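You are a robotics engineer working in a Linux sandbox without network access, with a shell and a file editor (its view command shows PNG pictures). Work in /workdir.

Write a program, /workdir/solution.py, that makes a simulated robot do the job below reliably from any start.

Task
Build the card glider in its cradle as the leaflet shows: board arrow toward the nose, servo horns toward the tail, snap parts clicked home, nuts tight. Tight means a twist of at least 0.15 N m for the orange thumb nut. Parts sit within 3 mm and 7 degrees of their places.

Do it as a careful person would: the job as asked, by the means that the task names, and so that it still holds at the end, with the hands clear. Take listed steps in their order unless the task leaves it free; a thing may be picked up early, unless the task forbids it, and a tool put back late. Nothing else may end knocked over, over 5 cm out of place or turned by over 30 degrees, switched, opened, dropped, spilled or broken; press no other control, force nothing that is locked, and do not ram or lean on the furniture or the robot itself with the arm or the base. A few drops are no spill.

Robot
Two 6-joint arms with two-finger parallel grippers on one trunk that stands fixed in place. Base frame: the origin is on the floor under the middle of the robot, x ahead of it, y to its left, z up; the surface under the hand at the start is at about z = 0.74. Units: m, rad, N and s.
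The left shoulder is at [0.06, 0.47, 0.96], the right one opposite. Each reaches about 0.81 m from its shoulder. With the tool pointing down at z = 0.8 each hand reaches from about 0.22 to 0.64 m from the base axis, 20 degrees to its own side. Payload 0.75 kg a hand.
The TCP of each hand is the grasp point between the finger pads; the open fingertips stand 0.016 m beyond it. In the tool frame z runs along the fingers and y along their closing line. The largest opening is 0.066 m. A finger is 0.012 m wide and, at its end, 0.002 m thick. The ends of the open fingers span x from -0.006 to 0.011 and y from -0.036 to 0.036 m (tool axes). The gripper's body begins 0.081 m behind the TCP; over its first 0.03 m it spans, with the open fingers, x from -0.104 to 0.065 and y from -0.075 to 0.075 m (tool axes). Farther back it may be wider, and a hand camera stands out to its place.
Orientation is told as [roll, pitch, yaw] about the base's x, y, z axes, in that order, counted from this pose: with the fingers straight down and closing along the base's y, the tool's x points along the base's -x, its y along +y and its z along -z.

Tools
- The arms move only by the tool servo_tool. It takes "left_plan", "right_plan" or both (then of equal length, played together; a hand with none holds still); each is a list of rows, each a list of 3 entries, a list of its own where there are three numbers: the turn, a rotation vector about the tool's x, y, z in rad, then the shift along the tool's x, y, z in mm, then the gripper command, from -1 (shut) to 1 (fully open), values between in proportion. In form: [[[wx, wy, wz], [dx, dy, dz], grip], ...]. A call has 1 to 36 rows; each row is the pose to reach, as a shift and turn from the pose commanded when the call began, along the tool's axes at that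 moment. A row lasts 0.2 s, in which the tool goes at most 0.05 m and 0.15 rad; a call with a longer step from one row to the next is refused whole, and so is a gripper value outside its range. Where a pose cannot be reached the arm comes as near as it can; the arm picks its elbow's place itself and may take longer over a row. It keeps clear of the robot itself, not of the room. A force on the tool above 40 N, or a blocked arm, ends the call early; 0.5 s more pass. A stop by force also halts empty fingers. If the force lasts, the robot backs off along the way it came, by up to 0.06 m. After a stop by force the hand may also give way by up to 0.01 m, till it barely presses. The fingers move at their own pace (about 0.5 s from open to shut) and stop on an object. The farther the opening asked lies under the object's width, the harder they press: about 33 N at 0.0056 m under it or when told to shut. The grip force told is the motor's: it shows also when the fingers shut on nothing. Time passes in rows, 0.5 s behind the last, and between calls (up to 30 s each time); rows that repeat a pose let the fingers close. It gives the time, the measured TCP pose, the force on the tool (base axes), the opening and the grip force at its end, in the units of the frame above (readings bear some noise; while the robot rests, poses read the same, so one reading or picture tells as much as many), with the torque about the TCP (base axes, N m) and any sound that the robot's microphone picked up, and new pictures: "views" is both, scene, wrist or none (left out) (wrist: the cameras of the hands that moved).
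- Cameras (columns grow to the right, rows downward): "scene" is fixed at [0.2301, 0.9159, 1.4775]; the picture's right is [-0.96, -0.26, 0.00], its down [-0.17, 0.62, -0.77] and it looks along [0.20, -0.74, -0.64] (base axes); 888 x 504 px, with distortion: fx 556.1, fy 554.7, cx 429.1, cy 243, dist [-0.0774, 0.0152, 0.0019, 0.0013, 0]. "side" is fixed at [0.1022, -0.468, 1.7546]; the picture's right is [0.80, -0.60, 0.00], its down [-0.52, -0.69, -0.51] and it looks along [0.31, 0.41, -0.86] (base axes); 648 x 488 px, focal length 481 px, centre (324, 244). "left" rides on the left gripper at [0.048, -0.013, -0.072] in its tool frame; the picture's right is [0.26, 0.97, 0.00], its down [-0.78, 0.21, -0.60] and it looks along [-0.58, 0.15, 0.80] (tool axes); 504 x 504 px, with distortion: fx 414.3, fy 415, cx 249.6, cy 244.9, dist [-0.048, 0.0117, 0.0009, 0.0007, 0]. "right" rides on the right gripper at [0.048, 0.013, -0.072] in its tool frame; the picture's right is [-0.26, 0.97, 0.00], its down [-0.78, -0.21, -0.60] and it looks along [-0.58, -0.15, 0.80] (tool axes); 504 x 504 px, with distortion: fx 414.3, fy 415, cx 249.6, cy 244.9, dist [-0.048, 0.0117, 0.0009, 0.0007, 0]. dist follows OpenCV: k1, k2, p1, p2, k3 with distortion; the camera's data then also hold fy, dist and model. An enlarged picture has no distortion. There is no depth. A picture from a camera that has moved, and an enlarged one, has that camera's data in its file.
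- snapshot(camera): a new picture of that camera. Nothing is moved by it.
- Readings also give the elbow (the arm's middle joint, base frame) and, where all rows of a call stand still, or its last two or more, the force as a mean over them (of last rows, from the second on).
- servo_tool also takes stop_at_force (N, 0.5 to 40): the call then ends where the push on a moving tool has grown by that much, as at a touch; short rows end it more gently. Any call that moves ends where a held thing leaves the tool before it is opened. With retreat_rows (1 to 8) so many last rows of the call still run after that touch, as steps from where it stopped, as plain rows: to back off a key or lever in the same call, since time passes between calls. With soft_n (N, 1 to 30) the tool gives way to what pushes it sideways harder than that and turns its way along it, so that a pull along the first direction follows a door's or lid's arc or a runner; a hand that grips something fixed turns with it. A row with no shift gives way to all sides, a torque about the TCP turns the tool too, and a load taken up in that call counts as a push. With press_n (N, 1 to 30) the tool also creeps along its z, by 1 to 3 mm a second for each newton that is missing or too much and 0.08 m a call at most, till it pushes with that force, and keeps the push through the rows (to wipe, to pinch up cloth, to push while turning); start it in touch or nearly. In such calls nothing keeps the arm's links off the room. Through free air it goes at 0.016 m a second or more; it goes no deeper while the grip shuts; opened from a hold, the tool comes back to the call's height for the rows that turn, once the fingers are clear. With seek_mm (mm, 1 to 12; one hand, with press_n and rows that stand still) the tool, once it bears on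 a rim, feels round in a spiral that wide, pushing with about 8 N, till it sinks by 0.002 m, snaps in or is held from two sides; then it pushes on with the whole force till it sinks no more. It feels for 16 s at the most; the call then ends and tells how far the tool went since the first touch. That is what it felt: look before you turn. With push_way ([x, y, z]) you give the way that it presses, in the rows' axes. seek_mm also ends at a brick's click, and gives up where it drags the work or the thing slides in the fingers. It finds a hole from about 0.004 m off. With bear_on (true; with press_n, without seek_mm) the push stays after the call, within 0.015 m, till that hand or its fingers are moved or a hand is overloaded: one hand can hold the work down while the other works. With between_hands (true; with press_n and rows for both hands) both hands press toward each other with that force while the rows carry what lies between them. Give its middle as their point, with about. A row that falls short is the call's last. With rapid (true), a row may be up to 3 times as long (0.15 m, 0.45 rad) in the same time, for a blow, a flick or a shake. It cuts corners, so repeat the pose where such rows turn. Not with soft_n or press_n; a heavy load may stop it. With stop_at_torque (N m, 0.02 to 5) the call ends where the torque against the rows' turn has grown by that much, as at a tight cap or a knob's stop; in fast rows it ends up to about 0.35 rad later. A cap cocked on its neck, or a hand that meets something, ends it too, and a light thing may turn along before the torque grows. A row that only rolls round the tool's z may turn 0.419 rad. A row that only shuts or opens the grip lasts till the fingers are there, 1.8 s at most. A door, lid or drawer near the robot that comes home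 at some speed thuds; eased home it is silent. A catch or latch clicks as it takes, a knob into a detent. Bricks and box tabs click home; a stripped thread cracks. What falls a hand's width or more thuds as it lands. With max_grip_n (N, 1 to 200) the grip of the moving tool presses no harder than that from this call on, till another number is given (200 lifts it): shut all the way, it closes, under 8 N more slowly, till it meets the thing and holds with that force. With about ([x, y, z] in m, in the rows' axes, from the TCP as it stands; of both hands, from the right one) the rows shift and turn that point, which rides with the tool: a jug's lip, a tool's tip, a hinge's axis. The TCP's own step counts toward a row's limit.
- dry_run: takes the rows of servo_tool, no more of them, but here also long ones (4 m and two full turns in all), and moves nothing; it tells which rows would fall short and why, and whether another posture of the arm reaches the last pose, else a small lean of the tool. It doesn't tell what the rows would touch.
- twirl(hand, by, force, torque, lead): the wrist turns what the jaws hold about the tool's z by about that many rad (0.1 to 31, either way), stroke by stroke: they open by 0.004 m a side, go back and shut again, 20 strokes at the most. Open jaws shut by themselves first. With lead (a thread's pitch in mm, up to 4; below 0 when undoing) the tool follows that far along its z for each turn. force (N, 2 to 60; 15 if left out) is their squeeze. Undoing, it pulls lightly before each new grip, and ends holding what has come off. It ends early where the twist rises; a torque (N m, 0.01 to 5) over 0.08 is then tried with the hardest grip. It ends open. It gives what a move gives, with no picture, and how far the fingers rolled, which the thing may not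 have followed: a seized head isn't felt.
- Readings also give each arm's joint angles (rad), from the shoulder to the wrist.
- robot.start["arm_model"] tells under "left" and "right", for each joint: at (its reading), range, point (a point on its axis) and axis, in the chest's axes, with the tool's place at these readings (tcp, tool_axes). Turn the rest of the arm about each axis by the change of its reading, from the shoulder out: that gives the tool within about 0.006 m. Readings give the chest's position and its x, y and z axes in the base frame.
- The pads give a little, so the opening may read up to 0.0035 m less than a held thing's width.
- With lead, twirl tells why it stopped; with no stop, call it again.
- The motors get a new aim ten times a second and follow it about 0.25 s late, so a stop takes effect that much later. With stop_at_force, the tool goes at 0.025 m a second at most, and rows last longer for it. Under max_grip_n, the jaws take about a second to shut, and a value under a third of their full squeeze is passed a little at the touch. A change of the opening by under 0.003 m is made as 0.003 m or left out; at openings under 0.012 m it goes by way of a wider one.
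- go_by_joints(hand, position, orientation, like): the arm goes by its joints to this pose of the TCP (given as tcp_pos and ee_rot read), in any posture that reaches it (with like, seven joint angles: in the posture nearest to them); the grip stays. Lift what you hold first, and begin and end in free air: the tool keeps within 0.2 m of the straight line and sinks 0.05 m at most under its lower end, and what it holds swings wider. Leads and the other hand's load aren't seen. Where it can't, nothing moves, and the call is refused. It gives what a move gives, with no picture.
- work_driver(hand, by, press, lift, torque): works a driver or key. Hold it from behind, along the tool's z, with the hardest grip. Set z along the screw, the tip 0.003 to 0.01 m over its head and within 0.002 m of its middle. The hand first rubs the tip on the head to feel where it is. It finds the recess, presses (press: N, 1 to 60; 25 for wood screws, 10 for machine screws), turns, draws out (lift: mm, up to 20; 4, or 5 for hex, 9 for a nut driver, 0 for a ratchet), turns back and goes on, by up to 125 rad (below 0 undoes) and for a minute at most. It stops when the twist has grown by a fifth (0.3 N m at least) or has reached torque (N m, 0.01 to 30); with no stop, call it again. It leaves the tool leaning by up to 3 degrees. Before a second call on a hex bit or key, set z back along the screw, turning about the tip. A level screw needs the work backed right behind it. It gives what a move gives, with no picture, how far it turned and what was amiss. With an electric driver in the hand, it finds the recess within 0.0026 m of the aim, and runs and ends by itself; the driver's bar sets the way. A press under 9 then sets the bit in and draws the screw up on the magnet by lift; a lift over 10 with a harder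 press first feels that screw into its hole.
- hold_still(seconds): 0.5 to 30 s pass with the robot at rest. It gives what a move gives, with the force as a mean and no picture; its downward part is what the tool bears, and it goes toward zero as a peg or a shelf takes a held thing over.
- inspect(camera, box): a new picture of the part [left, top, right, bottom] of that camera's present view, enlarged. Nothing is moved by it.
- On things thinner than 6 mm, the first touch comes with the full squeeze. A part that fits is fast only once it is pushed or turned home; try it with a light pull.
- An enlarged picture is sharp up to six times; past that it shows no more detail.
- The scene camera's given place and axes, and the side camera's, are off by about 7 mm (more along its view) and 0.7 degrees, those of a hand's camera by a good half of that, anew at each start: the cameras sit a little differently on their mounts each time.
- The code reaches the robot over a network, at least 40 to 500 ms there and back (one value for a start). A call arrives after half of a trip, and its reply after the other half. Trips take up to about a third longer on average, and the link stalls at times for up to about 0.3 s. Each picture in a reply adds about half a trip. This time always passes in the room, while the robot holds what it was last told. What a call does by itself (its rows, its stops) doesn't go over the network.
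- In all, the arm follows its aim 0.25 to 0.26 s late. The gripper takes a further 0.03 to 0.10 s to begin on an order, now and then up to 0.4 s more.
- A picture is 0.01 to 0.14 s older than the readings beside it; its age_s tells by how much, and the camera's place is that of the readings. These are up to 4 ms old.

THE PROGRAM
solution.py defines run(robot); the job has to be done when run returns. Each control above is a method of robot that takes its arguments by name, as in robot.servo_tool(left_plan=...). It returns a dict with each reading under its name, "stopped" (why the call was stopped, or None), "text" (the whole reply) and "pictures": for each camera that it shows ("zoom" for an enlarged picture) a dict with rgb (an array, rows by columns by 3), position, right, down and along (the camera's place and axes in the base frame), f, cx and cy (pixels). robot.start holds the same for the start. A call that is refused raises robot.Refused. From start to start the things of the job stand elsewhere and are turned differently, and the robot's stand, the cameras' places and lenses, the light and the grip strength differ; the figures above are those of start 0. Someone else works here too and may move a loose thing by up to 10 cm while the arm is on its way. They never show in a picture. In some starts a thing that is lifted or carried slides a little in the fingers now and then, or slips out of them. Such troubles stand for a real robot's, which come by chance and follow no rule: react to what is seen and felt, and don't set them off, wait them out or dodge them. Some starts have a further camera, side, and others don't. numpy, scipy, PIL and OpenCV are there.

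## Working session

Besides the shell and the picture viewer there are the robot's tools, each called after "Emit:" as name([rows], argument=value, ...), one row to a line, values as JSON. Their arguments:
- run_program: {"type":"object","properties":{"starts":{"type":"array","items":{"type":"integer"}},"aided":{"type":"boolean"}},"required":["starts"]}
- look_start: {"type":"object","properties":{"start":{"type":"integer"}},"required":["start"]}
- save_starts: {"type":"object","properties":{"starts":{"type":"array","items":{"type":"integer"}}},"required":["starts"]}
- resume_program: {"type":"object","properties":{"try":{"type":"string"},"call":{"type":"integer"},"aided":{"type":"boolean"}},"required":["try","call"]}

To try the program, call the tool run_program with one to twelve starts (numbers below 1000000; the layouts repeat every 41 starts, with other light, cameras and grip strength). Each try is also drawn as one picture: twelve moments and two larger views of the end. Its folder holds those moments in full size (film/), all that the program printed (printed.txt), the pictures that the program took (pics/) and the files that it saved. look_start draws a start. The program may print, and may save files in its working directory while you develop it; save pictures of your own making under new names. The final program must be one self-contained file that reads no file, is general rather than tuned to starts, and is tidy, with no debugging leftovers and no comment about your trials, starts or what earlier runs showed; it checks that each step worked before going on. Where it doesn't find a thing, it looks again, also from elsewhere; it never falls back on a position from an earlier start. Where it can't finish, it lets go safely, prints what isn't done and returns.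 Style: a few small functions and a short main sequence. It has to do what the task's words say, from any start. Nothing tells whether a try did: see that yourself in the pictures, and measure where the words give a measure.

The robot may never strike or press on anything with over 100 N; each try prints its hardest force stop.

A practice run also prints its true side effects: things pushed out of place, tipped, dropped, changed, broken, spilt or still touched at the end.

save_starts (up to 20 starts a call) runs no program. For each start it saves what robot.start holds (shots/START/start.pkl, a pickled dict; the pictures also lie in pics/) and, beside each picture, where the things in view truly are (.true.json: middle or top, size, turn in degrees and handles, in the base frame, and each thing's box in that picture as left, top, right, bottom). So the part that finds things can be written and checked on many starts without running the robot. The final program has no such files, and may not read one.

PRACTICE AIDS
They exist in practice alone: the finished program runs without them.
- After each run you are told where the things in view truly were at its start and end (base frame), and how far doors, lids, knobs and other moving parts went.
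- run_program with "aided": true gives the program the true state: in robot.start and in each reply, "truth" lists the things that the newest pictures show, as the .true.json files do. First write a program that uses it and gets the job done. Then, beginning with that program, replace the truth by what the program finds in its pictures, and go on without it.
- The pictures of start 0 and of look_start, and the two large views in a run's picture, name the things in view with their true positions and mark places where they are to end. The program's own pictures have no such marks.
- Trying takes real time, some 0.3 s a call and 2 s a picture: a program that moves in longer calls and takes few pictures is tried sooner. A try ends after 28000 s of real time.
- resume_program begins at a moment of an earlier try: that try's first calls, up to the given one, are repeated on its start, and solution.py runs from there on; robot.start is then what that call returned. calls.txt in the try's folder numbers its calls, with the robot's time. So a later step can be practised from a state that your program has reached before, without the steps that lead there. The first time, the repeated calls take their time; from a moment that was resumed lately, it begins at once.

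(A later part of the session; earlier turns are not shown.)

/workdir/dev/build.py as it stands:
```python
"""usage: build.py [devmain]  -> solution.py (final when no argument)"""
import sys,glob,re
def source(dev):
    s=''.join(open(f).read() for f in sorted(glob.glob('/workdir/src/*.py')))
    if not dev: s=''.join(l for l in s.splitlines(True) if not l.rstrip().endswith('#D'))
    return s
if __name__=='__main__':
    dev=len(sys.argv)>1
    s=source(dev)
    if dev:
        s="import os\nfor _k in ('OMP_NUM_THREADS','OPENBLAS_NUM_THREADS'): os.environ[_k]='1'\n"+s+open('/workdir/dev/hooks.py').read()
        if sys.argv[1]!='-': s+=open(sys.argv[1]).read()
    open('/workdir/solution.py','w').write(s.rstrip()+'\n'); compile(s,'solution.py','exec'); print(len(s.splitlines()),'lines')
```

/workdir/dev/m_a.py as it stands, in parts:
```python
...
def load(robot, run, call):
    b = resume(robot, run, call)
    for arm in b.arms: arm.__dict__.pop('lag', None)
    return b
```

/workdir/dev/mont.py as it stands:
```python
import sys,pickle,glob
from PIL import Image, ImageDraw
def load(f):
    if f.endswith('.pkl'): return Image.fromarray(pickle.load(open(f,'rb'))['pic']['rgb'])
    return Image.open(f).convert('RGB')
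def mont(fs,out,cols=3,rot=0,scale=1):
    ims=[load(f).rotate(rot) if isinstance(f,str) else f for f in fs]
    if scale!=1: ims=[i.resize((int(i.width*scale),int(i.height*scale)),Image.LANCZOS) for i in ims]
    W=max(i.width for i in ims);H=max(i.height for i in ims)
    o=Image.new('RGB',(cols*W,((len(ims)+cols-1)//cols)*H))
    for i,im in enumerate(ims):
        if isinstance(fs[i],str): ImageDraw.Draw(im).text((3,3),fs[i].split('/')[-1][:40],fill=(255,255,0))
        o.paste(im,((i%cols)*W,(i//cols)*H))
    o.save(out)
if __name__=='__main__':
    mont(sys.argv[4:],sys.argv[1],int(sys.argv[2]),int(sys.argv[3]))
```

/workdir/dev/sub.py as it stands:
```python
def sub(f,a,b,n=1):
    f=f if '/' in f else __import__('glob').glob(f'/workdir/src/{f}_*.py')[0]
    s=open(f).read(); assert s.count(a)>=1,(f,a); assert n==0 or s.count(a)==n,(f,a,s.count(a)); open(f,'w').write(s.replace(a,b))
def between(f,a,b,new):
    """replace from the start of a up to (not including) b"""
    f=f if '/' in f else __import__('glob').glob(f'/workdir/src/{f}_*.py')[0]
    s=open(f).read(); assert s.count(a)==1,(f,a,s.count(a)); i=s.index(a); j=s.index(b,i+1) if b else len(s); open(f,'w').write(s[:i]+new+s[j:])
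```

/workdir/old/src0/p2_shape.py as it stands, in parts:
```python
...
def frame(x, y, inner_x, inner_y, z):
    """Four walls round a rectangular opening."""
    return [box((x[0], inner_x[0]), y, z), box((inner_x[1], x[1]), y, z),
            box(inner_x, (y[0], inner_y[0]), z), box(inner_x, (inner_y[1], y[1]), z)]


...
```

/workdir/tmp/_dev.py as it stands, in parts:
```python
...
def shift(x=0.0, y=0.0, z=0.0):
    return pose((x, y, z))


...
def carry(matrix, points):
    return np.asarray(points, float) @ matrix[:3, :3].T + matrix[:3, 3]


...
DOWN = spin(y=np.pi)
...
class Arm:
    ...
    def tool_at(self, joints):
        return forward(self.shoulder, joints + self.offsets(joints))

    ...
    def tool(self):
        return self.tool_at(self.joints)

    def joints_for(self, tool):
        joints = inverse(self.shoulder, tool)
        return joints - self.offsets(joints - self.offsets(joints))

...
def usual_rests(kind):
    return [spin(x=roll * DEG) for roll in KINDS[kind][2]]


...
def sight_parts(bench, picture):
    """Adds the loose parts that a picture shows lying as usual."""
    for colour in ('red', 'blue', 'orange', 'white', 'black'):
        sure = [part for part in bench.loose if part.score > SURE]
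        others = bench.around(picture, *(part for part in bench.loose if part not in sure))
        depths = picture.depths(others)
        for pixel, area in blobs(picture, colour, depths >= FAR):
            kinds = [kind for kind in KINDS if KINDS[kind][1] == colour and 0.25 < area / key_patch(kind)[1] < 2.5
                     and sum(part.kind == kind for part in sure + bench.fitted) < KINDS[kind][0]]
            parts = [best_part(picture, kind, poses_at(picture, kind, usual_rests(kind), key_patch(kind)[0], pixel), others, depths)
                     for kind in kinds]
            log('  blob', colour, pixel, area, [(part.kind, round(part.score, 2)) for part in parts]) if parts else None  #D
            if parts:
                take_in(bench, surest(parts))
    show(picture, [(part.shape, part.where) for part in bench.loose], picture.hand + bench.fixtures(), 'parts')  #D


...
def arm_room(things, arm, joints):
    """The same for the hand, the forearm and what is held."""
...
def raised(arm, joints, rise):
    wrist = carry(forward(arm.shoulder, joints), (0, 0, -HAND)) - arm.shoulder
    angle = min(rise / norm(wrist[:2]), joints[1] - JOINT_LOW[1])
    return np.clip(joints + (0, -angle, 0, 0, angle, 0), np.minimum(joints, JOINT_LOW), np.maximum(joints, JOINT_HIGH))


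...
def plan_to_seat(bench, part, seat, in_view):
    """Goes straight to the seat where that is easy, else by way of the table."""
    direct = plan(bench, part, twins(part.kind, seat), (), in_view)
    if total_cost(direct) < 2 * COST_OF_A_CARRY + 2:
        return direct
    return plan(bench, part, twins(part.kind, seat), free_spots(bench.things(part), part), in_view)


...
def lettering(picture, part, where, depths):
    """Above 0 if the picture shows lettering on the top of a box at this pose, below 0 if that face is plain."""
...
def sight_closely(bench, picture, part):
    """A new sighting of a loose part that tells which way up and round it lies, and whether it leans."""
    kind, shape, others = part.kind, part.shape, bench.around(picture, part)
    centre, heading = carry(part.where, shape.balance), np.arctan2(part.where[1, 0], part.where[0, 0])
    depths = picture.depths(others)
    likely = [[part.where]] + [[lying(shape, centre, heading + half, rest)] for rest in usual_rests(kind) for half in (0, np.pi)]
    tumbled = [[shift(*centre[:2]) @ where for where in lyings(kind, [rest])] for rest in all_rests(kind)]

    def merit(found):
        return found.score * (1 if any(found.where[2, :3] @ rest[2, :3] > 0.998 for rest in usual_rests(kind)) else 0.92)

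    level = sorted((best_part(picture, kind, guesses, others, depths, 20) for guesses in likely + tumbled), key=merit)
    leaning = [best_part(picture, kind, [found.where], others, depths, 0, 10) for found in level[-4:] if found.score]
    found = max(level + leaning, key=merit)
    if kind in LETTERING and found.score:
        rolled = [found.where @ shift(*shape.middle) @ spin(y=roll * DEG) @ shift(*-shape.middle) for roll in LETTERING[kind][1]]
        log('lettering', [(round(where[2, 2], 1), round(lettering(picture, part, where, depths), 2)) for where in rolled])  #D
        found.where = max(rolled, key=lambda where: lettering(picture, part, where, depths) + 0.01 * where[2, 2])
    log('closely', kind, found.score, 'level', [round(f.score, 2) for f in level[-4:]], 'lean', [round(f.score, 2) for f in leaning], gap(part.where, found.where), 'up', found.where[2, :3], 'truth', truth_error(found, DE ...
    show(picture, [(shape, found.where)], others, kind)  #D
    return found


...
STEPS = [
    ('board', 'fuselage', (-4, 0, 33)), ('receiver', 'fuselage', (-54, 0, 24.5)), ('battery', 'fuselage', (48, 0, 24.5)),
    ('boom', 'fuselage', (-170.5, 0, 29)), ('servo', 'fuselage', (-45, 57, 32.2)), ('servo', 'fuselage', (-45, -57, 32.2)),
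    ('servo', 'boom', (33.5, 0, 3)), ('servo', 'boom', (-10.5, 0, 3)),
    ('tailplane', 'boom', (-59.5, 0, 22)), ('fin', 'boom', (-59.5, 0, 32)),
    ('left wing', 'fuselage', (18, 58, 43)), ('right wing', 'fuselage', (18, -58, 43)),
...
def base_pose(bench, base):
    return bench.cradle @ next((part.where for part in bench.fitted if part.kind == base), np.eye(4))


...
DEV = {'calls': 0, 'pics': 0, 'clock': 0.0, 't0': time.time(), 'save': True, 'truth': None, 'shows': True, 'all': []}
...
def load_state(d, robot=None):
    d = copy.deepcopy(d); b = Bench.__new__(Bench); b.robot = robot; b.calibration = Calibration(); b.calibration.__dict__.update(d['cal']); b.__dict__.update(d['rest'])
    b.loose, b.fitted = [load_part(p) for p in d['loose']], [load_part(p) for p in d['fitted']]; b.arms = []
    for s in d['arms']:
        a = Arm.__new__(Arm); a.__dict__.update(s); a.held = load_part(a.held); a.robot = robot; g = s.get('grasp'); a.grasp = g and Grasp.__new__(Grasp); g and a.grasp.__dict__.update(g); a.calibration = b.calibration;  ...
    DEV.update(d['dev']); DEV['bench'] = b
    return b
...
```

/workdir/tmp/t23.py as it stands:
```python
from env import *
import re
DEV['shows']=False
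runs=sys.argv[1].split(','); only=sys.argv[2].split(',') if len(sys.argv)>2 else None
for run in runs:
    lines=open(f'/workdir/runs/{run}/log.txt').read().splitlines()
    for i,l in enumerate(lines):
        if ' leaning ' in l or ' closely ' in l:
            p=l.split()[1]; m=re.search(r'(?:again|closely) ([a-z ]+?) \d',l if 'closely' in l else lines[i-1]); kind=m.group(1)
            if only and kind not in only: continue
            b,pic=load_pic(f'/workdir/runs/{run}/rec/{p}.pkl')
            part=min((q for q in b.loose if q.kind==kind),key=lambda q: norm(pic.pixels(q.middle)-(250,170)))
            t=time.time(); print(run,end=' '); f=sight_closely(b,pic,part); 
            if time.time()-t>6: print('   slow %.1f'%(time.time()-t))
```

```bash
cd /workdir; dev/py - <<'E'
from sub import *
sub('09',"[(round(where[2, 2], 1), round(lettering(picture, part, where, depths), 2)) for where in rolled]","np.array([lettering(picture, part, where, depths) for where in rolled])")
sub('09',"[round(f.score, 2) for f in level[-4:]], 'lean', [round(f.score, 2) for f in leaning]","np.array([f.score for f in level[-4:]]), 'lean', np.array([f.score for f in leaning])")
sub('06',"[(part.kind, round(part.score, 2)) for part in parts]","[(part.kind, round(float(part.score), 2)) for part in parts]")
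E
timeout 570 dev/py tmp/t23.py 023_start0,023_start1,023_start2,023_start3,023_start4,023_start5 "board,servo,nut,fin,hatch,nose,tailplane,left wing,right wing" | cut -c1-10,27-230
```

```text
023_start0s closely board 0.81 level [0.6  0.81 0.81 0.81] lean [0.68 0.81 0.81 0.81] [2.17 -1.63 -0.13 | 0.42 1.00 -0.25] up [0. 0. 1.] truth [-0.92  2.93 -0.33 -0.31  0.12]
023_start0s closely servo 0.68 level [0.46 0.67 0.67 0.68] lean [0.45 0.67 0.67 0.67] [0.79 1.95 1.45 | -0.14 -0.33 -0.05] up [ 0.01 -0.01  1.  ] truth [-2.56  3.03  0.84  0.09  0.67]
023_start0s closely servo 0.73 level [0.51 0.73 0.73 0.73] lean [0.5  0.73 0.73 0.73] [-0.51 1.04 -0.66 | 0.03 -0.51 -0.11] up [ 0. -0.  1.] truth [-1.08  2.08 -0.34 -0.04  0.19]
023_start0s closely servo 0.72 level [0.47 0.72 0.72 0.72] lean [0.47 0.72 0.72 0.72] [1.66 -0.60 -0.06 | 0.56 0.70 -0.32] up [ 0.01 -0.    1.  ] truth [-0.53  2.52 -0.86 -0.26  0.3 ]
023_start1s closely board 0.76 level [0.5  0.76 0.76 0.76] lean [0.57 0.76 0.76 0.76] [2.31 7.82 -2.70 | 0.05 0.92 -0.64] up [-0. -0.  1.] truth [-3.18  6.19 -4.89  0.06  0.21]
023_start1s closely board 0.76 level [0.51 0.76 0.76 0.76] lean [0.58 0.76 0.76 0.76] [-0.09 0.26 0.16 | -0.01 0.22 0.04] up [-0. -0.  1.] truth [-3.29  6.12 -4.37  0.12  0.25]
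023_start1s closely board 0.76 level [0.51 0.76 0.76 0.76] lean [0.59 0.76 0.76 0.76] [-0.20 -0.02 -0.10 | -0.03 -0.11 0.04] up [-0. -0.  1.] truth [-3.09  6.19 -4.47  0.16  0.2 ]
023_start1s closely board 0.78 level [0.53 0.78 0.78 0.78] lean [0.63 0.78 0.78 0.78] [-0.27 -1.29 -3.30 | 0.47 0.39 -1.06] up [-0.01  0.01  1.  ] truth [-6.48  6.17 -3.05 -0.06  0.61]
023_start1s closely servo 0.73 level [0.47 0.73 0.73 0.73] lean [0.47 0.73 0.73 0.73] [-3.96 2.66 0.59 | 0.61 0.05 -0.83] up [-0.01  0.01  1.  ] truth [ 0.4   4.48  0.46 -0.18  0.53]
023_start1s closely servo 0.74 level [0.49 0.74 0.74 0.74] lean [0.49 0.74 0.74 0.74] [0.97 -0.62 0.94 | -0.73 0.28 0.85] up [-0.01 -0.    1.  ] truth [1.24 4.03 0.47 0.74 0.55]
023_start1s closely servo 0.71 level [0.48 0.71 0.71 0.71] lean [0.49 0.71 0.71 0.71] [-0.87 0.53 -1.79 | 0.06 0.02 0.04] up [ 0. -0.  1.] truth [ 1.2   4.95 -0.97 -0.04  0.11]
023_start1s closely servo 0.70 level [0.48 0.7  0.7  0.7 ] lean [0.49 0.7  0.7  0.7 ] [-0.87 6.64 -1.36 | -0.34 -0.08 -0.19] up [0.01 0.   1.  ] truth [-1.81  5.37 -2.08 -0.61  0.52]
023_start1s closely servo 0.72 level [0.61 0.7  0.71 0.72] lean [0.61 0.7  0.7  0.7 ] [0.10 -0.07 1.24 | 0.34 0.78 0.26] up [-0.    0.01  1.  ] truth [-1.72  5.27 -0.74 -0.36  0.56]
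023_start1s closely servo 0.69 level [0.56 0.67 0.69 0.69] lean [0.58 0.67 0.67 0.69] [-0.06 -0.50 0.61 | -0.42 -0.08 -0.68] up [-0.    0.01  1.  ] truth [-1.43  5.43 -0.32 -1.05  0.29]
023_start1s closely servo 0.66 level [0.57 0.62 0.62 0.62] lean [0.6  0.63 0.63 0.66] [0.62 -0.55 -2.18 | -1.27 -1.22 0.91] up [ 0.02 -0.02  1.  ] truth [-1.6   5.56 -2.5  -0.12  1.53]
023_start1s closely servo 0.68 level [0.56 0.64 0.67 0.68] lean [0.55 0.62 0.62 0.62] [-0.08 -0.12 -0.08 | 0.21 0.09 -0.10] up [-0.   -0.01  1.  ] truth [-1.5   5.84 -0.19 -0.52  0.42]
023_start2s closely board 0.72 level [0.49 0.71 0.72 0.72] lean [0.55 0.72 0.72 0.72] [-11.12 5.11 -1.63 | -1.04 1.34 -0.80] up [-0.02 -0.01  1.  ] truth [ 2.99 -2.94 -1.97 -0.58  0.98]
023_start2s closely board 0.65 level [0.36 0.64 0.64 0.64] lean [0.44 0.65 0.65 0.65] [0.13 -0.09 -1.51 | -0.25 -2.07 0.13] up [ 0.04 -0.    1.  ] truth [ 5.12 -1.11 -1.27  0.13  2.09]
023_start2s closely servo 0.68 level [0.45 0.68 0.68 0.68] lean [0.45 0.68 0.68 0.68] [0.01 0.64 0.23 | 0.01 0.16 -1.20] up [ 0. -0.  1.] truth [ 2.51 -1.04  0.3  -0.15  0.14]
023_start2s closely servo 0.69 level [0.45 0.69 0.69 0.69] lean [0.46 0.69 0.69 0.69] [1.49 0.50 0.57 | -0.06 0.09 -1.20] up [-0.01  0.    1.  ] truth [ 2.17  1.33  0.04 -0.34  0.37]
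023_start2s closely servo 0.63 level [0.47 0.63 0.63 0.63] lean [0.5  0.63 0.63 0.63] [0.24 -0.27 1.29 | -0.42 0.56 0.23] up [-0.   -0.01  1.  ] truth [ 3.13  0.38  0.55 -0.43  0.36]
023_start2s closely servo 0.68 level [0.53 0.67 0.68 0.68] lean [0.52 0.68 0.67 0.68] [-2.49 -2.73 0.70 | -0.99 -0.38 0.17] up [ 0.   -0.02  1.  ] truth [ 3.67 -0.09  0.82  0.43  0.98]
023_start2s closely tailplane 0.87 level [0.81 0.86 0.86 0.86] lean [0.81 0.87 0.87 0.87] [0.70 -0.16 -0.32 | 0.21 0.25 -0.10] up [-0.01  0.    1.  ] truth [ 3.43  0.6   0.12 -0.04  0.5 ]
023_start2s closely fin 0.73 level [0.54 0.78 0.73 0.73] lean [0.55 0.79 0.79 0.79] [4.37 0.17 -5.75 | -0.58 -0.05 0.46] up [-0.    0.99 -0.11] truth [ 1.91  0.1  -2.28 -1.5   8.51]
023_start2s closely fin 0.83 level [0.58 0.7  0.81 0.81] lean [0.59 0.83 0.83 0.83] [-0.11 0.83 -0.07 | -0.45 0.43 1.21] up [ 0.02  0.99 -0.12] truth [ 2.93 -0.08  1.2  -0.72 -0.06]
023_start2s closely fin 0.65 level [0.42 0.53 0.65 0.65] lean [0.44 0.52 0.64 0.64] [0.54 0.00 -1.99 | -7.38 -0.46 0.67] up [0.01 0.   1.  ] truth [ 3.79 -1.08 -0.82 -0.36  0.52]
023_start2s closely left wing 0.88 level [0.32 0.88 0.88 0.88] lean [0.34 0.88 0.88 0.88] [-1.35 0.01 0.41 | -0.25 -0.19 0.10] up [0.01 0.   1.  ] truth [ 0.59 -1.33 -1.02 -0.32  0.46]
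023_start2s closely right wing 0.87 level [0.38 0.86 0.87 0.87] lean [0.39 0.87 0.87 0.87] [-4.38 -10.67 -1.17 | -0.60 0.23 -0.87] up [-0.   -0.01  1.  ] truth [ 1.5   0.21 -0.58 -0.6   0.69]
023_start2s closely nut 0.69 level [0.68 0.68 0.68 0.69] lean [0.66 0.66 0.61 0.6 ] [-0.22 0.72 -0.34 | -0.04 -0.00 -0.72] up [0. 0. 1.] truth [ 0.65 -0.31  1.73 -7.13  0.09]
023_start2s closely nut 0.63 level [0.62 0.63 0.63 0.63] lean [0.57 0.57 0.56 0.56] [-0.08 1.06 0.77 | -0.57 0.37 -0.16] up [0.   0.01 1.  ] truth [1.62 0.43 1.47 2.59 0.6 ]
023_start2s closely hatch 0.60 level [0.6 0.6 0.6 0.6] lean [0.6 0.6 0.6 0.6] [-7.05 -5.68 0.08 | 0.45 0.75 -1.17] up [-0.  0.  1.] truth [ 4.18 -0.74 -0.   -0.09  0.37]
023_start2s closely nose 0.86 level [0.63 0.86 0.86 0.86] lean [0.59 0.86 0.86 0.86] [0.27 1.09 -0.35 | -0.25 0.04 0.24] up [-0. -0.  1.] truth [ 1.76 -1.4  -0.65 -0.39  0.24]
023_start3s closely board 0.78 level [0.56 0.78 0.78 0.78] lean [0.6  0.78 0.78 0.78] [6.12 6.11 -2.34 | 0.35 0.89 -0.42] up [-0.01  0.    1.  ] truth [ 1.03  2.65 -2.57  0.19  0.56]
023_start3s closely servo 0.70 level [0.44 0.7  0.7  0.7 ] lean [0.45 0.7  0.7  0.7 ] [6.26 4.09 -0.79 | 0.38 -0.49 -0.95] up [0.01 0.01 1.  ] truth [ 2.13  1.06 -0.3  -0.99  0.6 ]
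023_start3s closely servo 0.72 level [0.48 0.72 0.72 0.72] lean [0.48 0.72 0.72 0.72] [-0.02 0.45 -1.12 | -0.09 -0.55 0.56] up [0.01 0.   1.  ] truth [ 1.01  1.5  -0.93  0.09  0.39]
023_start3s closely servo 0.68 level [0.48 0.67 0.67 0.67] lean [0.44 0.68 0.68 0.68] [7.02 1.87 -2.25 | 0.64 -0.23 -0.49] up [ 0. -0.  1.] truth [ 2.17  2.92 -2.13 -0.72  0.23]
023_start3s closely servo 0.70 level [0.45 0.7  0.7  0.7 ] lean [0.45 0.7  0.7  0.7 ] [-0.17 -1.19 -0.10 | -0.09 -0.34 0.23] up [ 0.   -0.01  1.  ] truth [-0.17  0.91 -0.69 -1.15  0.47]
023_start3s closely tailplane 0.87 level [0.81 0.87 0.87 0.87] lean [0.82 0.87 0.87 0.87] [-4.19 -4.29 0.18 | -0.24 0.18 -0.58] up [-0. -0.  1.] truth [ 1.22  4.03 -1.84 -0.82  0.11]
023_start3s closely fin 0.75 level [0.52 0.67 0.73 0.73] lean [0.58 0.75 0.75 0.75] [5.60 0.60 1.69 | 0.51 -1.08 2.41] up [ 0.03  0.99 -0.14] truth [ 1.08  2.96  0.54 -0.72 -0.68]
023_start3s closely fin 0.83 level [0.58 0.72 0.8  0.8 ] lean [0.6  0.83 0.83 0.83] [-0.20 -3.19 0.92 | -2.03 0.43 1.72] up [ 0.03  1.   -0.09] truth [ 1.52  2.37 -1.95 -0.76 -1.63]
023_start3s closely fin 0.87 level [0.54 0.68 0.85 0.85] lean [0.61 0.85 0.87 0.87] [-0.15 -2.76 -0.19 | -0.68 -0.03 0.86] up [ 0.01  0.99 -0.12] truth [ 1.31  2.83 -2.19 -0.14 -0.28]
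023_start3s closely fin 0.67 level [0.54 0.52 0.67 0.67] lean [0.63 0.55 0.67 0.67] [0.46 -0.37 -3.90 | -7.33 -0.32 1.40] up [0.01 0.   1.  ] truth [ 0.68  3.62 -2.76 -0.63  0.44]
023_start3s closely left wing 0.83 level [0.44 0.83 0.83 0.83] lean [0.45 0.83 0.83 0.83] [-6.25 -6.94 -0.34 | 0.18 0.04 0.00] up [0.   0.01 1.  ] truth [-0.41  1.63 -2.16  0.34  0.42]
023_start3s closely left wing 0.82 level [0.43 0.82 0.82 0.82] lean [0.43 0.82 0.82 0.82] [-1.25 -0.72 -0.50 | -0.16 0.44 -0.30] up [-0.01 -0.    1.  ] truth [ 1.27  2.86 -0.62 -0.3   0.47]
023_start3s closely right wing 0.83 level [0.41 0.83 0.83 0.83] lean [0.43 0.83 0.83 0.83] [0.60 -0.26 0.05 | 0.16 0.24 0.30] up [0. 0. 1.] truth [ 2.37  2.34 -0.79  0.42  0.2 ]
023_start3s closely right wing 0.83 level [0.4  0.83 0.83 0.83] lean [0.41 0.83 0.83 0.83] [-0.64 -0.43 -0.19 | -0.13 -0.25 -0.14] up [0. 0. 1.] truth [ 2.21  1.42 -1.08 -0.29  0.26]
023_start3s closely nut 0.61 level [0.6  0.6  0.61 0.61] lean [0.6  0.61 0.61 0.61] [-0.71 -1.65 0.00 | 0.40 -0.23 1.89] up [ 0.01 -0.    1.  ] truth [0.42 0.52 1.19 1.98 0.36]
023_start4s closely board 0.72 level [0.57 0.72 0.72 0.72] lean [0.58 0.72 0.72 0.72] [7.29 -1.46 -1.23 | -0.49 1.22 0.15] up [-0.01 -0.    1.  ] truth [ 0.54  7.26 -1.77  0.55  0.6 ]
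023_start4s closely board 0.77 level [0.53 0.76 0.76 0.76] lean [0.6  0.77 0.77 0.77] [0.36 0.54 -0.76 | -0.82 -0.87 -0.04] up [ 0.02 -0.01  1.  ] truth [ 1.97  3.94 -0.51 -0.03  1.2 ]
023_start5s closely board 0.70 level [0.46 0.7  0.7  0.7 ] lean [0.46 0.7  0.7  0.7 ] [3.53 -1.26 -0.59 | -0.81 0.27 0.66] up [ 0.   -0.01  1.  ] truth [ 4.33  0.09 -1.83 -0.3   0.38]
023_start5s closely board 0.73 level [0.53 0.72 0.72 0.72] lean [0.56 0.73 0.73 0.73] [2.70 4.88 -0.68 | 0.37 0.32 -10.91] up [-0.01  0.01  1.  ] truth [ 3.31 -1.11 -0.43  0.09  0.49]
023_start5s closely board 0.80 level [0.63 0.8  0.8  0.8 ] lean [0.7 0.8 0.8 0.8] [2.30 0.22 -0.72 | -0.17 -0.14 0.23] up [ 0. -0.  1.] truth [ 4.22 -0.23 -0.47  0.23  0.22]
023_start5s closely servo 0.71 level [0.48 0.7  0.7  0.7 ] lean [0.48 0.71 0.71 0.71] [-3.09 -0.97 1.22 | 0.40 0.22 0.18] up [-0.    0.01  1.  ] truth [ 4.43 -1.47  1.56 -0.44  0.46]
023_start5s closely servo 0.74 level [0.52 0.73 0.74 0.74] lean [0.51 0.73 0.73 0.73] [-3.82 1.05 -0.07 | 0.18 0.02 -0.32] up [-0.    0.01  1.  ] truth [ 4.45 -0.61  0.32  0.15  0.36]
023_start5s closely servo 0.63 level [0.42 0.63 0.63 0.63] lean [0.41 0.63 0.62 0.62] [-1.07 -0.54 0.82 | 0.12 0.31 -0.49] up [0.   0.01 1.  ] truth [ 5.02 -0.38 -0.26  0.75  0.53]
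023_start5s closely servo 0.67 level [0.55 0.66 0.67 0.67] lean [0.46 0.67 0.67 0.67] [-0.98 0.68 -1.35 | -0.56 -0.49 0.15] up [ 0.01 -0.01  1.  ] truth [ 5.08 -1.62 -1.72 -0.05  0.73]
023_start5s closely tailplane 0.88 level [0.82 0.87 0.87 0.87] lean [0.82 0.88 0.88 0.88] [-1.90 0.06 1.04 | 0.06 0.91 -0.02] up [-0.01 -0.    1.  ] truth [ 5.53 -1.54  0.68 -0.07  0.45]
023_start5s closely fin 0.80 level [0.61 0.69 0.8  0.8 ] lean [0.59 0.8  0.8  0.8 ] [-1.61 1.56 -0.31 | 0.16 0.26 0.06] up [ 0.01  0.99 -0.12] truth [ 3.77 -0.85  1.35 -0.29 -0.13]
023_start5s closely fin 0.86 level [0.5  0.78 0.83 0.83] lean [0.51 0.85 0.86 0.86] [-1.48 -0.70 -0.61 | -0.75 -0.20 -0.98] up [-0.02  0.99 -0.12] truth [ 4.63 -0.83  0.01 -0.08 -0.36]
023_start5s closely fin 0.66 level [0.46 0.5  0.66 0.66] lean [0.6  0.54 0.65 0.65] [2.33 2.16 -2.67 | -7.23 -0.83 -1.02] up [0.01 0.   1.  ] truth [ 4.77 -1.74 -1.22 -0.08  0.8 ]
023_start5s closely fin 0.64 level [0.4  0.64 0.64 0.64] lean [0.37 0.64 0.64 0.64] [0.85 2.15 0.20 | -0.39 -0.33 0.28] up [ 0.01 -0.01  1.  ] truth [ 5.78 -1.14  0.19  0.28  0.51]
023_start5s closely left wing 0.82 level [0.4  0.82 0.82 0.82] lean [0.4  0.82 0.82 0.82] [3.88 0.52 -1.28 | -0.41 -0.12 0.57] up [-0. -0.  1.] truth [ 4.28 -2.04 -1.94 -0.15  0.13]
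023_start5s closely left wing 0.86 level [0.46 0.86 0.86 0.86] lean [0.47 0.86 0.86 0.86] [-0.95 -0.21 -1.75 | 0.22 0.35 0.00] up [-0.01  0.    1.  ] truth [ 3.42 -2.5  -1.52  0.    0.41]
023_start5s closely right wing 0.83 level [0.28 0.83 0.83 0.83] lean [0.28 0.83 0.83 0.83] [0.07 -0.04 -0.37 | 0.42 1.01 0.07] up [-0.01  0.    1.  ] truth [ 4.27 -0.62 -0.49  0.26  0.52]
023_start5s closely nut 0.65 level [0.6  0.6  0.61 0.61] lean [0.65 0.67 0.67 0.67] [1.46 0.65 4.12 | 0.98 3.77 2.33] up [-0.06  0.01  1.  ] truth [ 3.11 -1.47  3.28 -2.86  3.62]
023_start5s closely nut 0.60 level [0.59 0.59 0.59 0.6 ] lean [0.52 0.52 0.52 0.53] [2.69 -0.99 2.71 | 0.34 0.17 1.03] up [0. 0. 1.] truth [ 3.17 -2.35  2.01  4.17  0.15]
```

```bash
cd /workdir; dev/py - <<'E'
from sub import *
sub('09',"""        return found.score * (1 if any(found.where[2, :3] @ rest[2, :3] > 0.998 for rest in usual_rests(kind)) else 0.92)
""","""        usual = max(found.where[2, :3] @ rest[2, :3] for rest in usual_rests(kind))
        return found.score * np.interp(usual, (0.94, 0.99, 0.9995), (0.92, 0.96, 1))
""")
E
grep -B8 -A3 "TROUBLE no clear" runs/023_start1/log.txt | head -30 | cut -c1-220;  grep -B8 -A3 "TROUBLE no clear" runs/023_start5/log.txt | head -30 | cut -c1-220
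```

```text
 359 p082   785s FINAL servo 0.56 0.57 [0.15 0.29 0.14 | 0.25 -1.19 -0.03] [0.55 0.38 0.39 | 0.42 -2.17 -0.01]
 359 p082   785s CHECKPOINT servo real 1128 cpu 173
 359 p082   785s swing left False 0 36.57
 361 p083   792s cradle left 0.74 154 [-0.27 -2.43 -1.31 | -0.15 -0.17 -0.15] prior 1.81
 361 p083   792s again servo 0.70 [-1.28 6.93 -1.27 | -0.29 -0.12 -0.20]
 361 p083   792s leaning 0.58 0.57 [-0.12 0.02 -0.42 | -0.09 -0.08 0.02] truth [-1.41  5.06 -1.99 -0.62  0.57]
 361 p083   792s again tailplane 0.00 [-313.41 -439.99 -749.30 | 1.16 -0.67 7.47]
 361 p083   792s PLAN servo | left w13 o19 c1.0 lean 31 at [429. 287.] | left w13 o27 c1.5 lean 30 at [410. 196.]
 361 p083   792s TROUBLE no clear way for the left arm
 361 p083   792s CHECKPOINT trouble real 1141 cpu 178
 361 p083   792s swing left False 0 30.16
 363 p084   798s cradle left 0.73 136 [0.16 -1.42 -1.01 | -0.06 -0.26 0.01] prior 1.79
 363 p084   798s again servo 0.70 [-0.05 0.17 1.06 | 0.54 0.67 0.25]
 363 p084   798s leaning 0.59 0.59 [-0.13 0.48 -0.76 | 0.90 0.08 -0.42] truth [-1.55  5.07 -0.92 -0.37  0.72]
 363 p084   798s again tailplane 0.00 [-313.41 -439.99 -749.30 | 1.16 -0.67 7.47]
 363 p084   798s PLAN servo | left w13 o19 c1.0 lean 30 at [429. 287.] | left w13 o27 c1.5 lean 30 at [410. 196.]
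 363 p084   798s TROUBLE no clear way for the left arm
 363 p084   798s CHECKPOINT trouble real 1150 cpu 181
 363 p084   798s swing left False 0 30.44
 365 p085   804s cradle left 0.72 136 [0.07 -0.80 -0.91 | -0.05 -0.27 0.04] prior 1.78
 365 p085   804s again servo 0.68 [-0.12 -0.44 0.64 | -0.42 -0.08 -0.67]
 365 p085   804s leaning 0.56 0.58 [0.08 -0.17 0.33 | -0.31 -0.14 0.13] truth [-1.37  5.37 -0.29 -1.04  0.29]
 365 p085   804s again tailplane 0.00 [-313.41 -439.99 -749.30 | 1.16 -0.67 7.47]
 365 p085   804s PLAN servo | left w13 o19 c1.0 lean 30 at [430. 287.] | left w13 o27 c1.5 lean 30 at [410. 196.]
 365 p085   804s TROUBLE no clear way for the left arm
 365 p085   804s CHECKPOINT trouble real 1161 cpu 185
 365 p085   804s swing left False 0 30.19
 367 p086   810s cradle left 0.71 134 [-0.02 -1.16 -1.02 | -0.07 -0.26 0.01] prior 1.77
 367 p086   810s again servo 0.61 [0.23 -0.52 0.18 | -0.87 0.05 0.62]
 367 p086   810s leaning 0.50 0.53 [-0.00 -0.19 -0.85 | -0.63 -0.18 0.41] truth [-1.58  5.66 -0.11 -0.42  0.59]
 499 p112   952s    close [1.77 -2.98 1.23 | -0.67 -0.22 0.03] [-7.3, 3.9, 2.5]
 500 p112   953s    close [2.28 -1.82 1.50 | -0.44 -0.33 0.02] [-4.8, 3.4, 3.0]
 501 p112   954s    close [0.62 -0.90 1.37 | -0.22 0.18 0.01] [-5.8, 2.5, 2.0]
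 503 p112   957s    close [-0.95 -2.13 0.13 | -0.44 -0.21 0.18] [3.6, -1.0, 4.1]
 504 p112   959s    close [-1.29 -1.91 0.01 | -0.33 -0.09 0.19] [1.6, -1.3, 3.6]
 505 p112   960s    close [-0.98 0.08 -0.81 | -0.15 -0.38 -0.35] [4.0, -3.1, 2.9]
 506 p112   961s shut 42.90 44 [-0.10 1.06 0.84 | 0.40 0.17 0.31]
 508 p113   963s held fin 0.65 0.65 294 [0.11 -0.11 0.98 | 0.93 -0.25 0.37]
 508 p113   963s TROUBLE no clear way for the left arm
 508 p113   963s CHECKPOINT trouble real 1402 cpu 196
 509 p113   966s swing left False 0 26.39
 512 p113   976s    down [-1.35 -2.49 4.48 | -0.89 -0.16 0.09] [1.8, -0.9, 5.0]
```

```bash
cd /workdir; cat > tmp/t24.py <<'E'
from env import *
DEV['shows']=False
def dbg(b,arm,end):
    start,things=arm.joints,b.things()
    print('start room',arm_room(things,arm,start),'end room',arm_room(things,arm,end),'start',start,'end',end,arm.tool[:3,3],arm.tool_at(end)[:3,3])
    hub = arm.joints_for(shift(330, 330 * arm.sign, 1000) @ DOWN); hub[5] = (start[5] + end[5]) / 2
    for by_hub, rise in [(False, 0), (False, 35), (False, 70), (False, 120), (True, 40), (True, 120), (False, 220), (True, 220)]:
        path = [start, raised(arm, start, rise), *[hub] * by_hub, raised(arm, end, rise), end]
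        print(by_hub,rise,[np.array([arm_room(things,arm,j) for j in np.linspace(a,c,8)]).round(0) for a,c in zip(path,path[1:])])
b=load_state(pickle.load(open('runs/023_start1/ck/c361.pkl','rb')))
k,base,at=STEPS[7]; frame=base_pose(b,base); part=[p for p in b.loose if p.kind==k][0]
st=plan_to_seat(b,part,frame@shift(*at),carry(frame,(0,0,20))); a=st[0].arm
print(st[0].opening,a.opening)
dbg(b,a,a.joints_for(st[0].above))
b=load_state(pickle.load(open('runs/023_start5/ck/c508.pkl','rb'))); a=b.arms[0]
print(arm_room(b.things(),a,a.joints))
for r in (10,20,35,70): print(r,arm_room(b.things(),a,raised(a,a.joints,r)),a.tool_at(raised(a,a.joints,r))[:3,3]-a.tool[:3,3])
E
timeout 200 dev/py tmp/t24.py; grep -B30 "TROUBLE no clear" runs/023_start5/log.txt | grep PLAN
```

```text
19.2 66.0
start room 37.29290013036273 end room 7.845712783258023 start [-0.43  0.34  1.81 -0.08  1.08  0.32] end [-0.36  0.87  1.03 -0.19  1.73 -0.2 ] [408.99 303.51 856.59] [473.75 282.28 833.99]
False 0 [array([37., 37., 37., 37., 37., 37., 37., 37.]), array([37., 27., 25., 22., 24., 14., -4.,  8.]), array([8., 8., 8., 8., 8., 8., 8., 8.])]
False 35 [array([37., 39., 39., 43., 48., 50., 50., 50.]), array([50., 49., 35., 30., 26., 19.,  0., 12.]), array([12., 11., 11., 10.,  9.,  9.,  8.,  8.])]
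False 70 [array([37., 39., 48., 50., 50., 50., 50., 50.]), array([50., 50., 36., 28., 31., 29., 27., 16.]), array([16.,  6., -4., 13., 11., 10.,  9.,  8.])]
False 120 [array([37., 45., 50., 50., 50., 50., 50., 50.]), array([50., 50., 50., 42., 29., 29., 28., 30.]), array([30., 30., 27., 14., -2., 12., 10.,  8.])]
True 40 [array([37., 40., 40., 45., 50., 50., 50., 50.]), array([50., 50., 50., 50., 50., 50., 50., 50.]), array([50., 50., 50., 50., 31., 27., 22., 13.]), array([13., 12., 11., 10., 10.,  9.,  8.,  8.])]
True 120 [array([37., 45., 50., 50., 50., 50., 50., 50.]), array([50., 50., 50., 50., 50., 50., 50., 50.]), array([50., 50., 50., 50., 46., 37., 33., 30.]), array([30., 30., 27., 14., -2., 12., 10.,  8.])]
False 220 [array([37., 50., 50., 50., 50., 50., 50., 50.]), array([50., 50., 50., 50., 50., 50., 50., 50.]), array([50., 37., 31., 28., 26.,  9., 12.,  8.])]
True 220 [array([37., 50., 50., 50., 50., 50., 50., 50.]), array([50., 50., 50., 50., 50., 50., 50., 50.]), array([50., 50., 50., 50., 50., 50., 50., 50.]), array([50., 37., 31., 28., 26.,  9., 12.,  8.])]
6.605908850677565
10 -1.0904813899092431 [-0.78  0.89 10.1 ]
20 6.09984664942931 [-1.84  1.92 20.16]
35 20.924474552652896 [-3.94  3.7  35.15]
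70 43.044259775139736 [-11.24   9.    69.54]
 493 p110   930s PLAN fin | left w44 o58 c0.0 lean 7 at [356. 334.] | left w44 o58 c0.0 lean 7 at [472. 536.] | left w44 o58 c1.6 lean 45 at [472. 536.] | left w44 o58 c1.7 lean 45 at [412. 465.] | left w18 o32 c0.2 lean 8 at [412. 465.] | left w18 o32 c0.0 lean 0 at [414. 239.]
```

```bash
cd /workdir; cat dev/m_n2.py; cat tmp/t20.py | head -60; grep -n -A70 "stroke" runs/023_start2/log.txt | cut -c1-170 | awk 'NR<16'; grep -E "tight|stroke" runs/023_start2/log.txt | cut -c1-170
```

```text
import traceback
def nut_truth(arm):
    r = arm.robot.snapshot(camera=arm.side); ts = [t for t in r.get('truth', []) if 'nut' in t['name']]
    t = min(ts, key=lambda t: norm(1000 * np.array(t['centre']) - arm.tool[:3, 3])); return t
def run(robot):
    b = resume(robot, '020_start2', 370)
    try:
        arm = b.arms[1]; P = np.array([0, 0, 10.]); home = arm.tool
        for i, force in enumerate((8, 8, 8, 12, 20, 200)):
            arm.set_grip(0, max_grip_n=force); log('shut', force, arm.opening, DEV['last']['right_gripper_force'])
            for part in range(12):
                r = arm.play([arm.aim + (0, 0, 0, 0, 0, k * np.pi / 24) for k in (1, 2, 2, 2)])
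                t = nut_truth(arm)
                log('TURNED', i, apart(home, arm.tool, P)[:3], 'lag %.0f' % (1000 * (arm.aim - arm.joints)[5]), r[arm.side + '_force'], r[arm.side + '_ft_torque'], t['centre'], t['yaw'], t.get('tilt'), t['foot_top_z'])
            arm.set_grip(36)
            arm.play([arm.aim - (0, 0, 0, 0, 0, k * np.pi / 8) for k in (1, 2, 3, 4, 5, 6, 7, 8, 8)]); log(nut_truth(arm))
    except Exception: log(traceback.format_exc())
    checkpoint(b, 'end')
from env import *
np.set_printoptions(precision=3)
for t in load_trace('023_start5'):
    if 1003<=t['call']<=1010: print(t['call'],t['side'],'was',t['was'],'\n',t['aims'][:4],t['aims'][-1],'\n J',t['joints'],t['q'],t['F'],t['T'])
s=pickle.load(open('shots/0/start.pkl','rb'))
print(s['arm_model']['left'])
750: 610 p136  1128s stroke right 25 0.00 [0.77 0.94 0.87 | 0.24 76.08 -89.40] [0.77 0.94 0.87 | 0.24 76.08 90.60]
751- 611 p136  1130s swing right False 0 24.20
752- 613 p137  1133s nut 0.73 [-0.25 1.15 7.02 | 0.06 0.14 0.05]
753- 615 p137  1138s    leg [0.23 -1.22 -2.95 | -0.11 0.18 -0.11] twist 0.03 [-9.1, -8.8, 2.2] [0.07, -0.16, 0.02]
754- 616 p137  1140s    leg [0.03 -0.93 -3.15 | -0.11 0.19 -0.32] twist -0.01 [-7.7, -7.7, 2.1] [0.11, -0.01, -0.02]
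755- 617 p137  1142s    leg [0.23 -1.25 -3.35 | -0.23 0.18 -0.30] twist 0.00 [-8.2, -7.5, 1.6] [0.15, -0.06, 0.01]
756- 618 p137  1144s    leg [-0.29 -0.61 -3.65 | -0.03 0.27 -0.10] twist 0.03 [-8.9, -7.4, 1.1] [0.22, -0.19, 0.03]
757- 620 p137  1150s    leg [-0.46 -1.85 -5.85 | -0.22 0.64 -0.08] twist 0.01 [-3.0, -2.0, 0.5] [-0.11, 0.04, 0.01]
758- 622 p137  1154s    leg [-0.37 -1.34 -5.75 | -0.15 0.70 0.17] twist 0.07 [5.1, 5.5, -0.4] [-0.05, 0.2, 0.03]
759- 623 p137  1156s    leg [-1.78 -0.72 -6.55 | -0.10 0.76 0.25] twist 0.07 [2.9, 3.3, -0.5] [-0.06, 0.12, 0.04]
760- 624 p137  1158s    leg [-2.57 0.57 -6.55 | -0.15 0.70 0.28] twist 0.08 [2.6, 2.5, -2.5] [-0.02, -0.04, 0.08]
761- 625 p137  1160s    leg [-2.64 1.64 -5.05 | -0.27 0.51 0.30] twist 0.04 [6.3, 7.6, 1.1] [-0.1, 0.32, 0.03]
762- 628 p137  1167s    leg [0.99 -1.88 -3.94 | -0.35 0.36 -0.02] twist -0.02 [-2.0, -1.8, -0.8] [0.02, -0.1, -0.04]
763- 630 p137  1172s    leg [0.02 -2.42 -3.44 | -0.62 0.25 -0.00] twist 0.02 [-12.6, -12.9, -1.9] [0.22, -0.24, 0.01]
764- 631 p137  1174s    leg [-2.00 -1.22 -4.54 | -0.68 0.36 0.36] twist 0.06 [-4.0, -2.9, 0.5] [0.21, -0.25, 0.06]
 610 p136  1128s stroke right 25 0.00 [0.77 0.94 0.87 | 0.24 76.08 -89.40] [0.77 0.94 0.87 | 0.24 76.08 90.60]
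 638 p137  1188s    tight 0.08 [-0.19 -1.14 -4.65 | -0.08 0.32 42.69] [-0.11, 0.26, 0.07] 20.60
 639 p137  1190s    tight 0.06 [-0.19 -1.24 -4.75 | -0.08 0.30 40.11] [-0.1, 0.28, 0.05] 20.60
 640 p137  1191s    tight 0.05 [-0.28 -1.23 -4.75 | -0.08 0.29 37.47] [-0.18, 0.26, 0.06] 20.60
 641 p137  1192s    tight 0.06 [-0.38 -1.33 -4.85 | -0.08 0.28 35.30] [-0.15, 0.26, 0.03] 20.60
 642 p137  1193s    tight 0.05 [-0.38 -1.23 -4.75 | -0.09 0.26 32.66] [0.15, -0.05, 0.03] 20.60
 643 p137  1194s    tight 0.08 [-0.38 -1.23 -4.75 | -0.09 0.25 30.20] [-0.11, 0.32, 0.08] 20.60
 644 p137  1196s    tight 0.06 [-0.37 -1.23 -4.75 | -0.09 0.23 27.50] [0.17, -0.06, 0.07] 20.60
 645 p137  1197s    tight 0.03 [-0.37 -1.13 -4.55 | -0.09 0.22 24.98] [0.15, -0.03, 0.02] 20.60
 646 p137  1198s    tight 0.04 [-0.27 -1.12 -4.45 | -0.10 0.20 22.58] [0.2, -0.06, 0.02] 20.60
 647 p137  1199s    tight 0.06 [-0.27 -1.02 -4.75 | -0.10 0.19 20.17] [-0.04, 0.22, 0.05] 20.60
 648 p137  1200s    tight 0.07 [-0.37 -1.02 -4.75 | -0.10 0.17 17.59] [-0.15, 0.27, 0.09] 20.60
 649 p137  1202s    tight 0.06 [-0.46 -1.02 -4.85 | -0.10 0.16 15.18] [-0.18, 0.28, 0.05] 20.60
 650 p137  1203s    tight 0.07 [-0.46 -1.02 -4.75 | -0.10 0.14 12.66] [0.22, -0.15, 0.08] 20.60
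 651 p137  1204s    tight 0.07 [-0.56 -1.02 -4.85 | -0.11 0.13 10.26] [-0.15, 0.3, 0.05] 20.60
 652 p137  1205s    tight 0.05 [-0.76 -1.12 -4.75 | -0.11 0.17 7.56] [-0.15, 0.24, 0.06] 20.60
 653 p137  1206s    tight 0.06 [-0.77 -1.12 -4.75 | -0.11 0.21 5.10] [0.22, -0.15, 0.07] 20.60
 654 p137  1208s    tight 0.05 [-0.87 -1.02 -4.75 | -0.11 0.20 2.70] [0.26, -0.19, 0.03] 20.60
 655 p137  1209s    tight 0.06 [-0.97 -0.93 -4.65 | -0.17 0.18 0.29] [0.23, -0.17, 0.04] 20.60
 739 p137  1394s    tight 0.02 [0.26 -0.31 -0.65 | -0.04 0.02 42.45] [0.03, 0.08, 0.02] 22.10
 740 p137  1395s    tight 0.05 [0.47 -0.54 -0.45 | -0.17 0.03 40.05] [0.1, -0.02, 0.07] 21.80
 741 p137  1396s    tight 0.12 [0.66 -0.84 -0.45 | -0.20 0.07 38.16] [0.16, -0.01, 0.1] 21.60
 742 p137  1397s    tight 0.20 [0.36 -0.54 -0.45 | -0.20 0.06 36.09] [0.17, 0.01, 0.18] 21.40
 743 p137  1399s    tight 0.24 [0.17 -0.25 -0.44 | -0.27 0.04 33.80] [-0.04, 0.16, 0.23] 21.40
 744 p137  1400s    tight 0.29 [-0.03 -0.14 -0.45 | -0.20 -0.01 31.57] [0.03, 0.12, 0.29] 21.40
 745 p137  1401s    tight 0.34 [0.08 -0.24 -0.45 | -0.21 -0.02 29.39] [0.15, 0.0, 0.33] 21.40
 778 p145  1464s stroke right 25 0.00 [0.94 0.65 1.43 | 0.26 60.82 -89.96] [0.94 0.65 1.43 | 0.26 60.82 90.04]
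 822 p146  1560s    tight 0.10 [0.34 -0.89 -1.96 | -0.08 0.11 42.95] [0.19, -0.29, 0.08] 21.40
 823 p146  1561s    tight 0.09 [0.46 -0.68 -2.16 | -0.11 0.01 40.20] [-0.47, 0.19, 0.12] 21.40
 824 p146  1562s    tight 0.06 [0.14 -0.77 -1.96 | -0.01 0.05 37.62] [0.15, -0.29, 0.05] 21.40
 825 p146  1564s    tight 0.11 [0.02 -0.77 -1.66 | 0.03 0.19 35.33] [0.16, -0.26, 0.1] 21.40
 826 p146  1565s    tight 0.09 [0.35 -0.24 -2.06 | 0.13 -0.04 32.75] [-0.36, 0.13, 0.08] 21.40
 827 p146  1566s    tight 0.08 [0.13 -0.66 -1.96 | 0.05 0.10 30.18] [0.25, -0.28, 0.08] 21.40
 828 p146  1567s    tight 0.09 [0.11 -0.55 -1.86 | 0.13 0.18 27.60] [0.22, -0.32, 0.09] 21.40
 829 p146  1568s    tight 0.13 [-0.09 -0.55 -1.76 | 0.11 0.21 25.48] [0.19, -0.28, 0.11] 21.40
 830 p146  1570s    tight 0.02 [-0.06 -0.79 -1.66 | -0.11 0.11 22.27] [0.4, -0.08, 0.04] 21.40
 831 p146  1571s    tight 0.08 [0.15 -0.15 -1.76 | 0.05 -0.03 20.26] [-0.44, 0.2, 0.08] 21.40
 832 p146  1572s    tight 0.07 [-0.06 -0.26 -1.76 | 0.01 0.06 17.57] [0.2, -0.28, 0.09] 21.40
 833 p146  1573s    tight 0.11 [-0.18 -0.25 -1.66 | 0.10 0.13 15.28] [0.18, -0.26, 0.12] 21.40
 834 p146  1574s    tight 0.11 [-0.28 -0.15 -1.46 | 0.09 0.16 12.76] [0.18, -0.32, 0.11] 21.40
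 835 p146  1576s    tight 0.08 [-0.48 -0.27 -1.36 | -0.04 0.17 10.18] [0.17, -0.27, 0.09] 21.40
 836 p146  1577s    tight 0.07 [-0.58 -0.26 -1.76 | 0.02 0.16 7.66] [0.27, -0.36, 0.06] 21.40
 837 p146  1578s    tight 0.09 [-0.68 -0.16 -1.56 | 0.02 0.14 5.25] [0.23, -0.31, 0.09] 21.40
 838 p146  1579s    tight 0.08 [-0.48 -0.15 -1.56 | 0.08 0.13 2.62] [-0.41, 0.2, 0.1] 21.40
 839 p146  1581s    tight 0.11 [-0.47 -0.15 -1.56 | 0.08 0.12 0.44] [0.16, -0.29, 0.1] 21.40
 907 p146  1732s    tight 0.27 [-0.03 0.04 0.34 | -0.04 -0.07 43.75] [-0.06, -0.11, 0.31] 21.80
 908 p146  1733s    tight 0.29 [-0.63 0.44 0.55 | -0.05 -0.08 41.75] [-0.05, -0.05, 0.28] 21.80
 909 p146  1734s    tight 0.31 [-0.63 0.44 0.54 | -0.01 -0.07 39.11] [-0.1, 0.06, 0.34] 21.80
 910 p146  1735s    tight 0.34 [-0.63 0.44 0.54 | -0.02 -0.08 36.88] [0.1, -0.16, 0.35] 21.80
```

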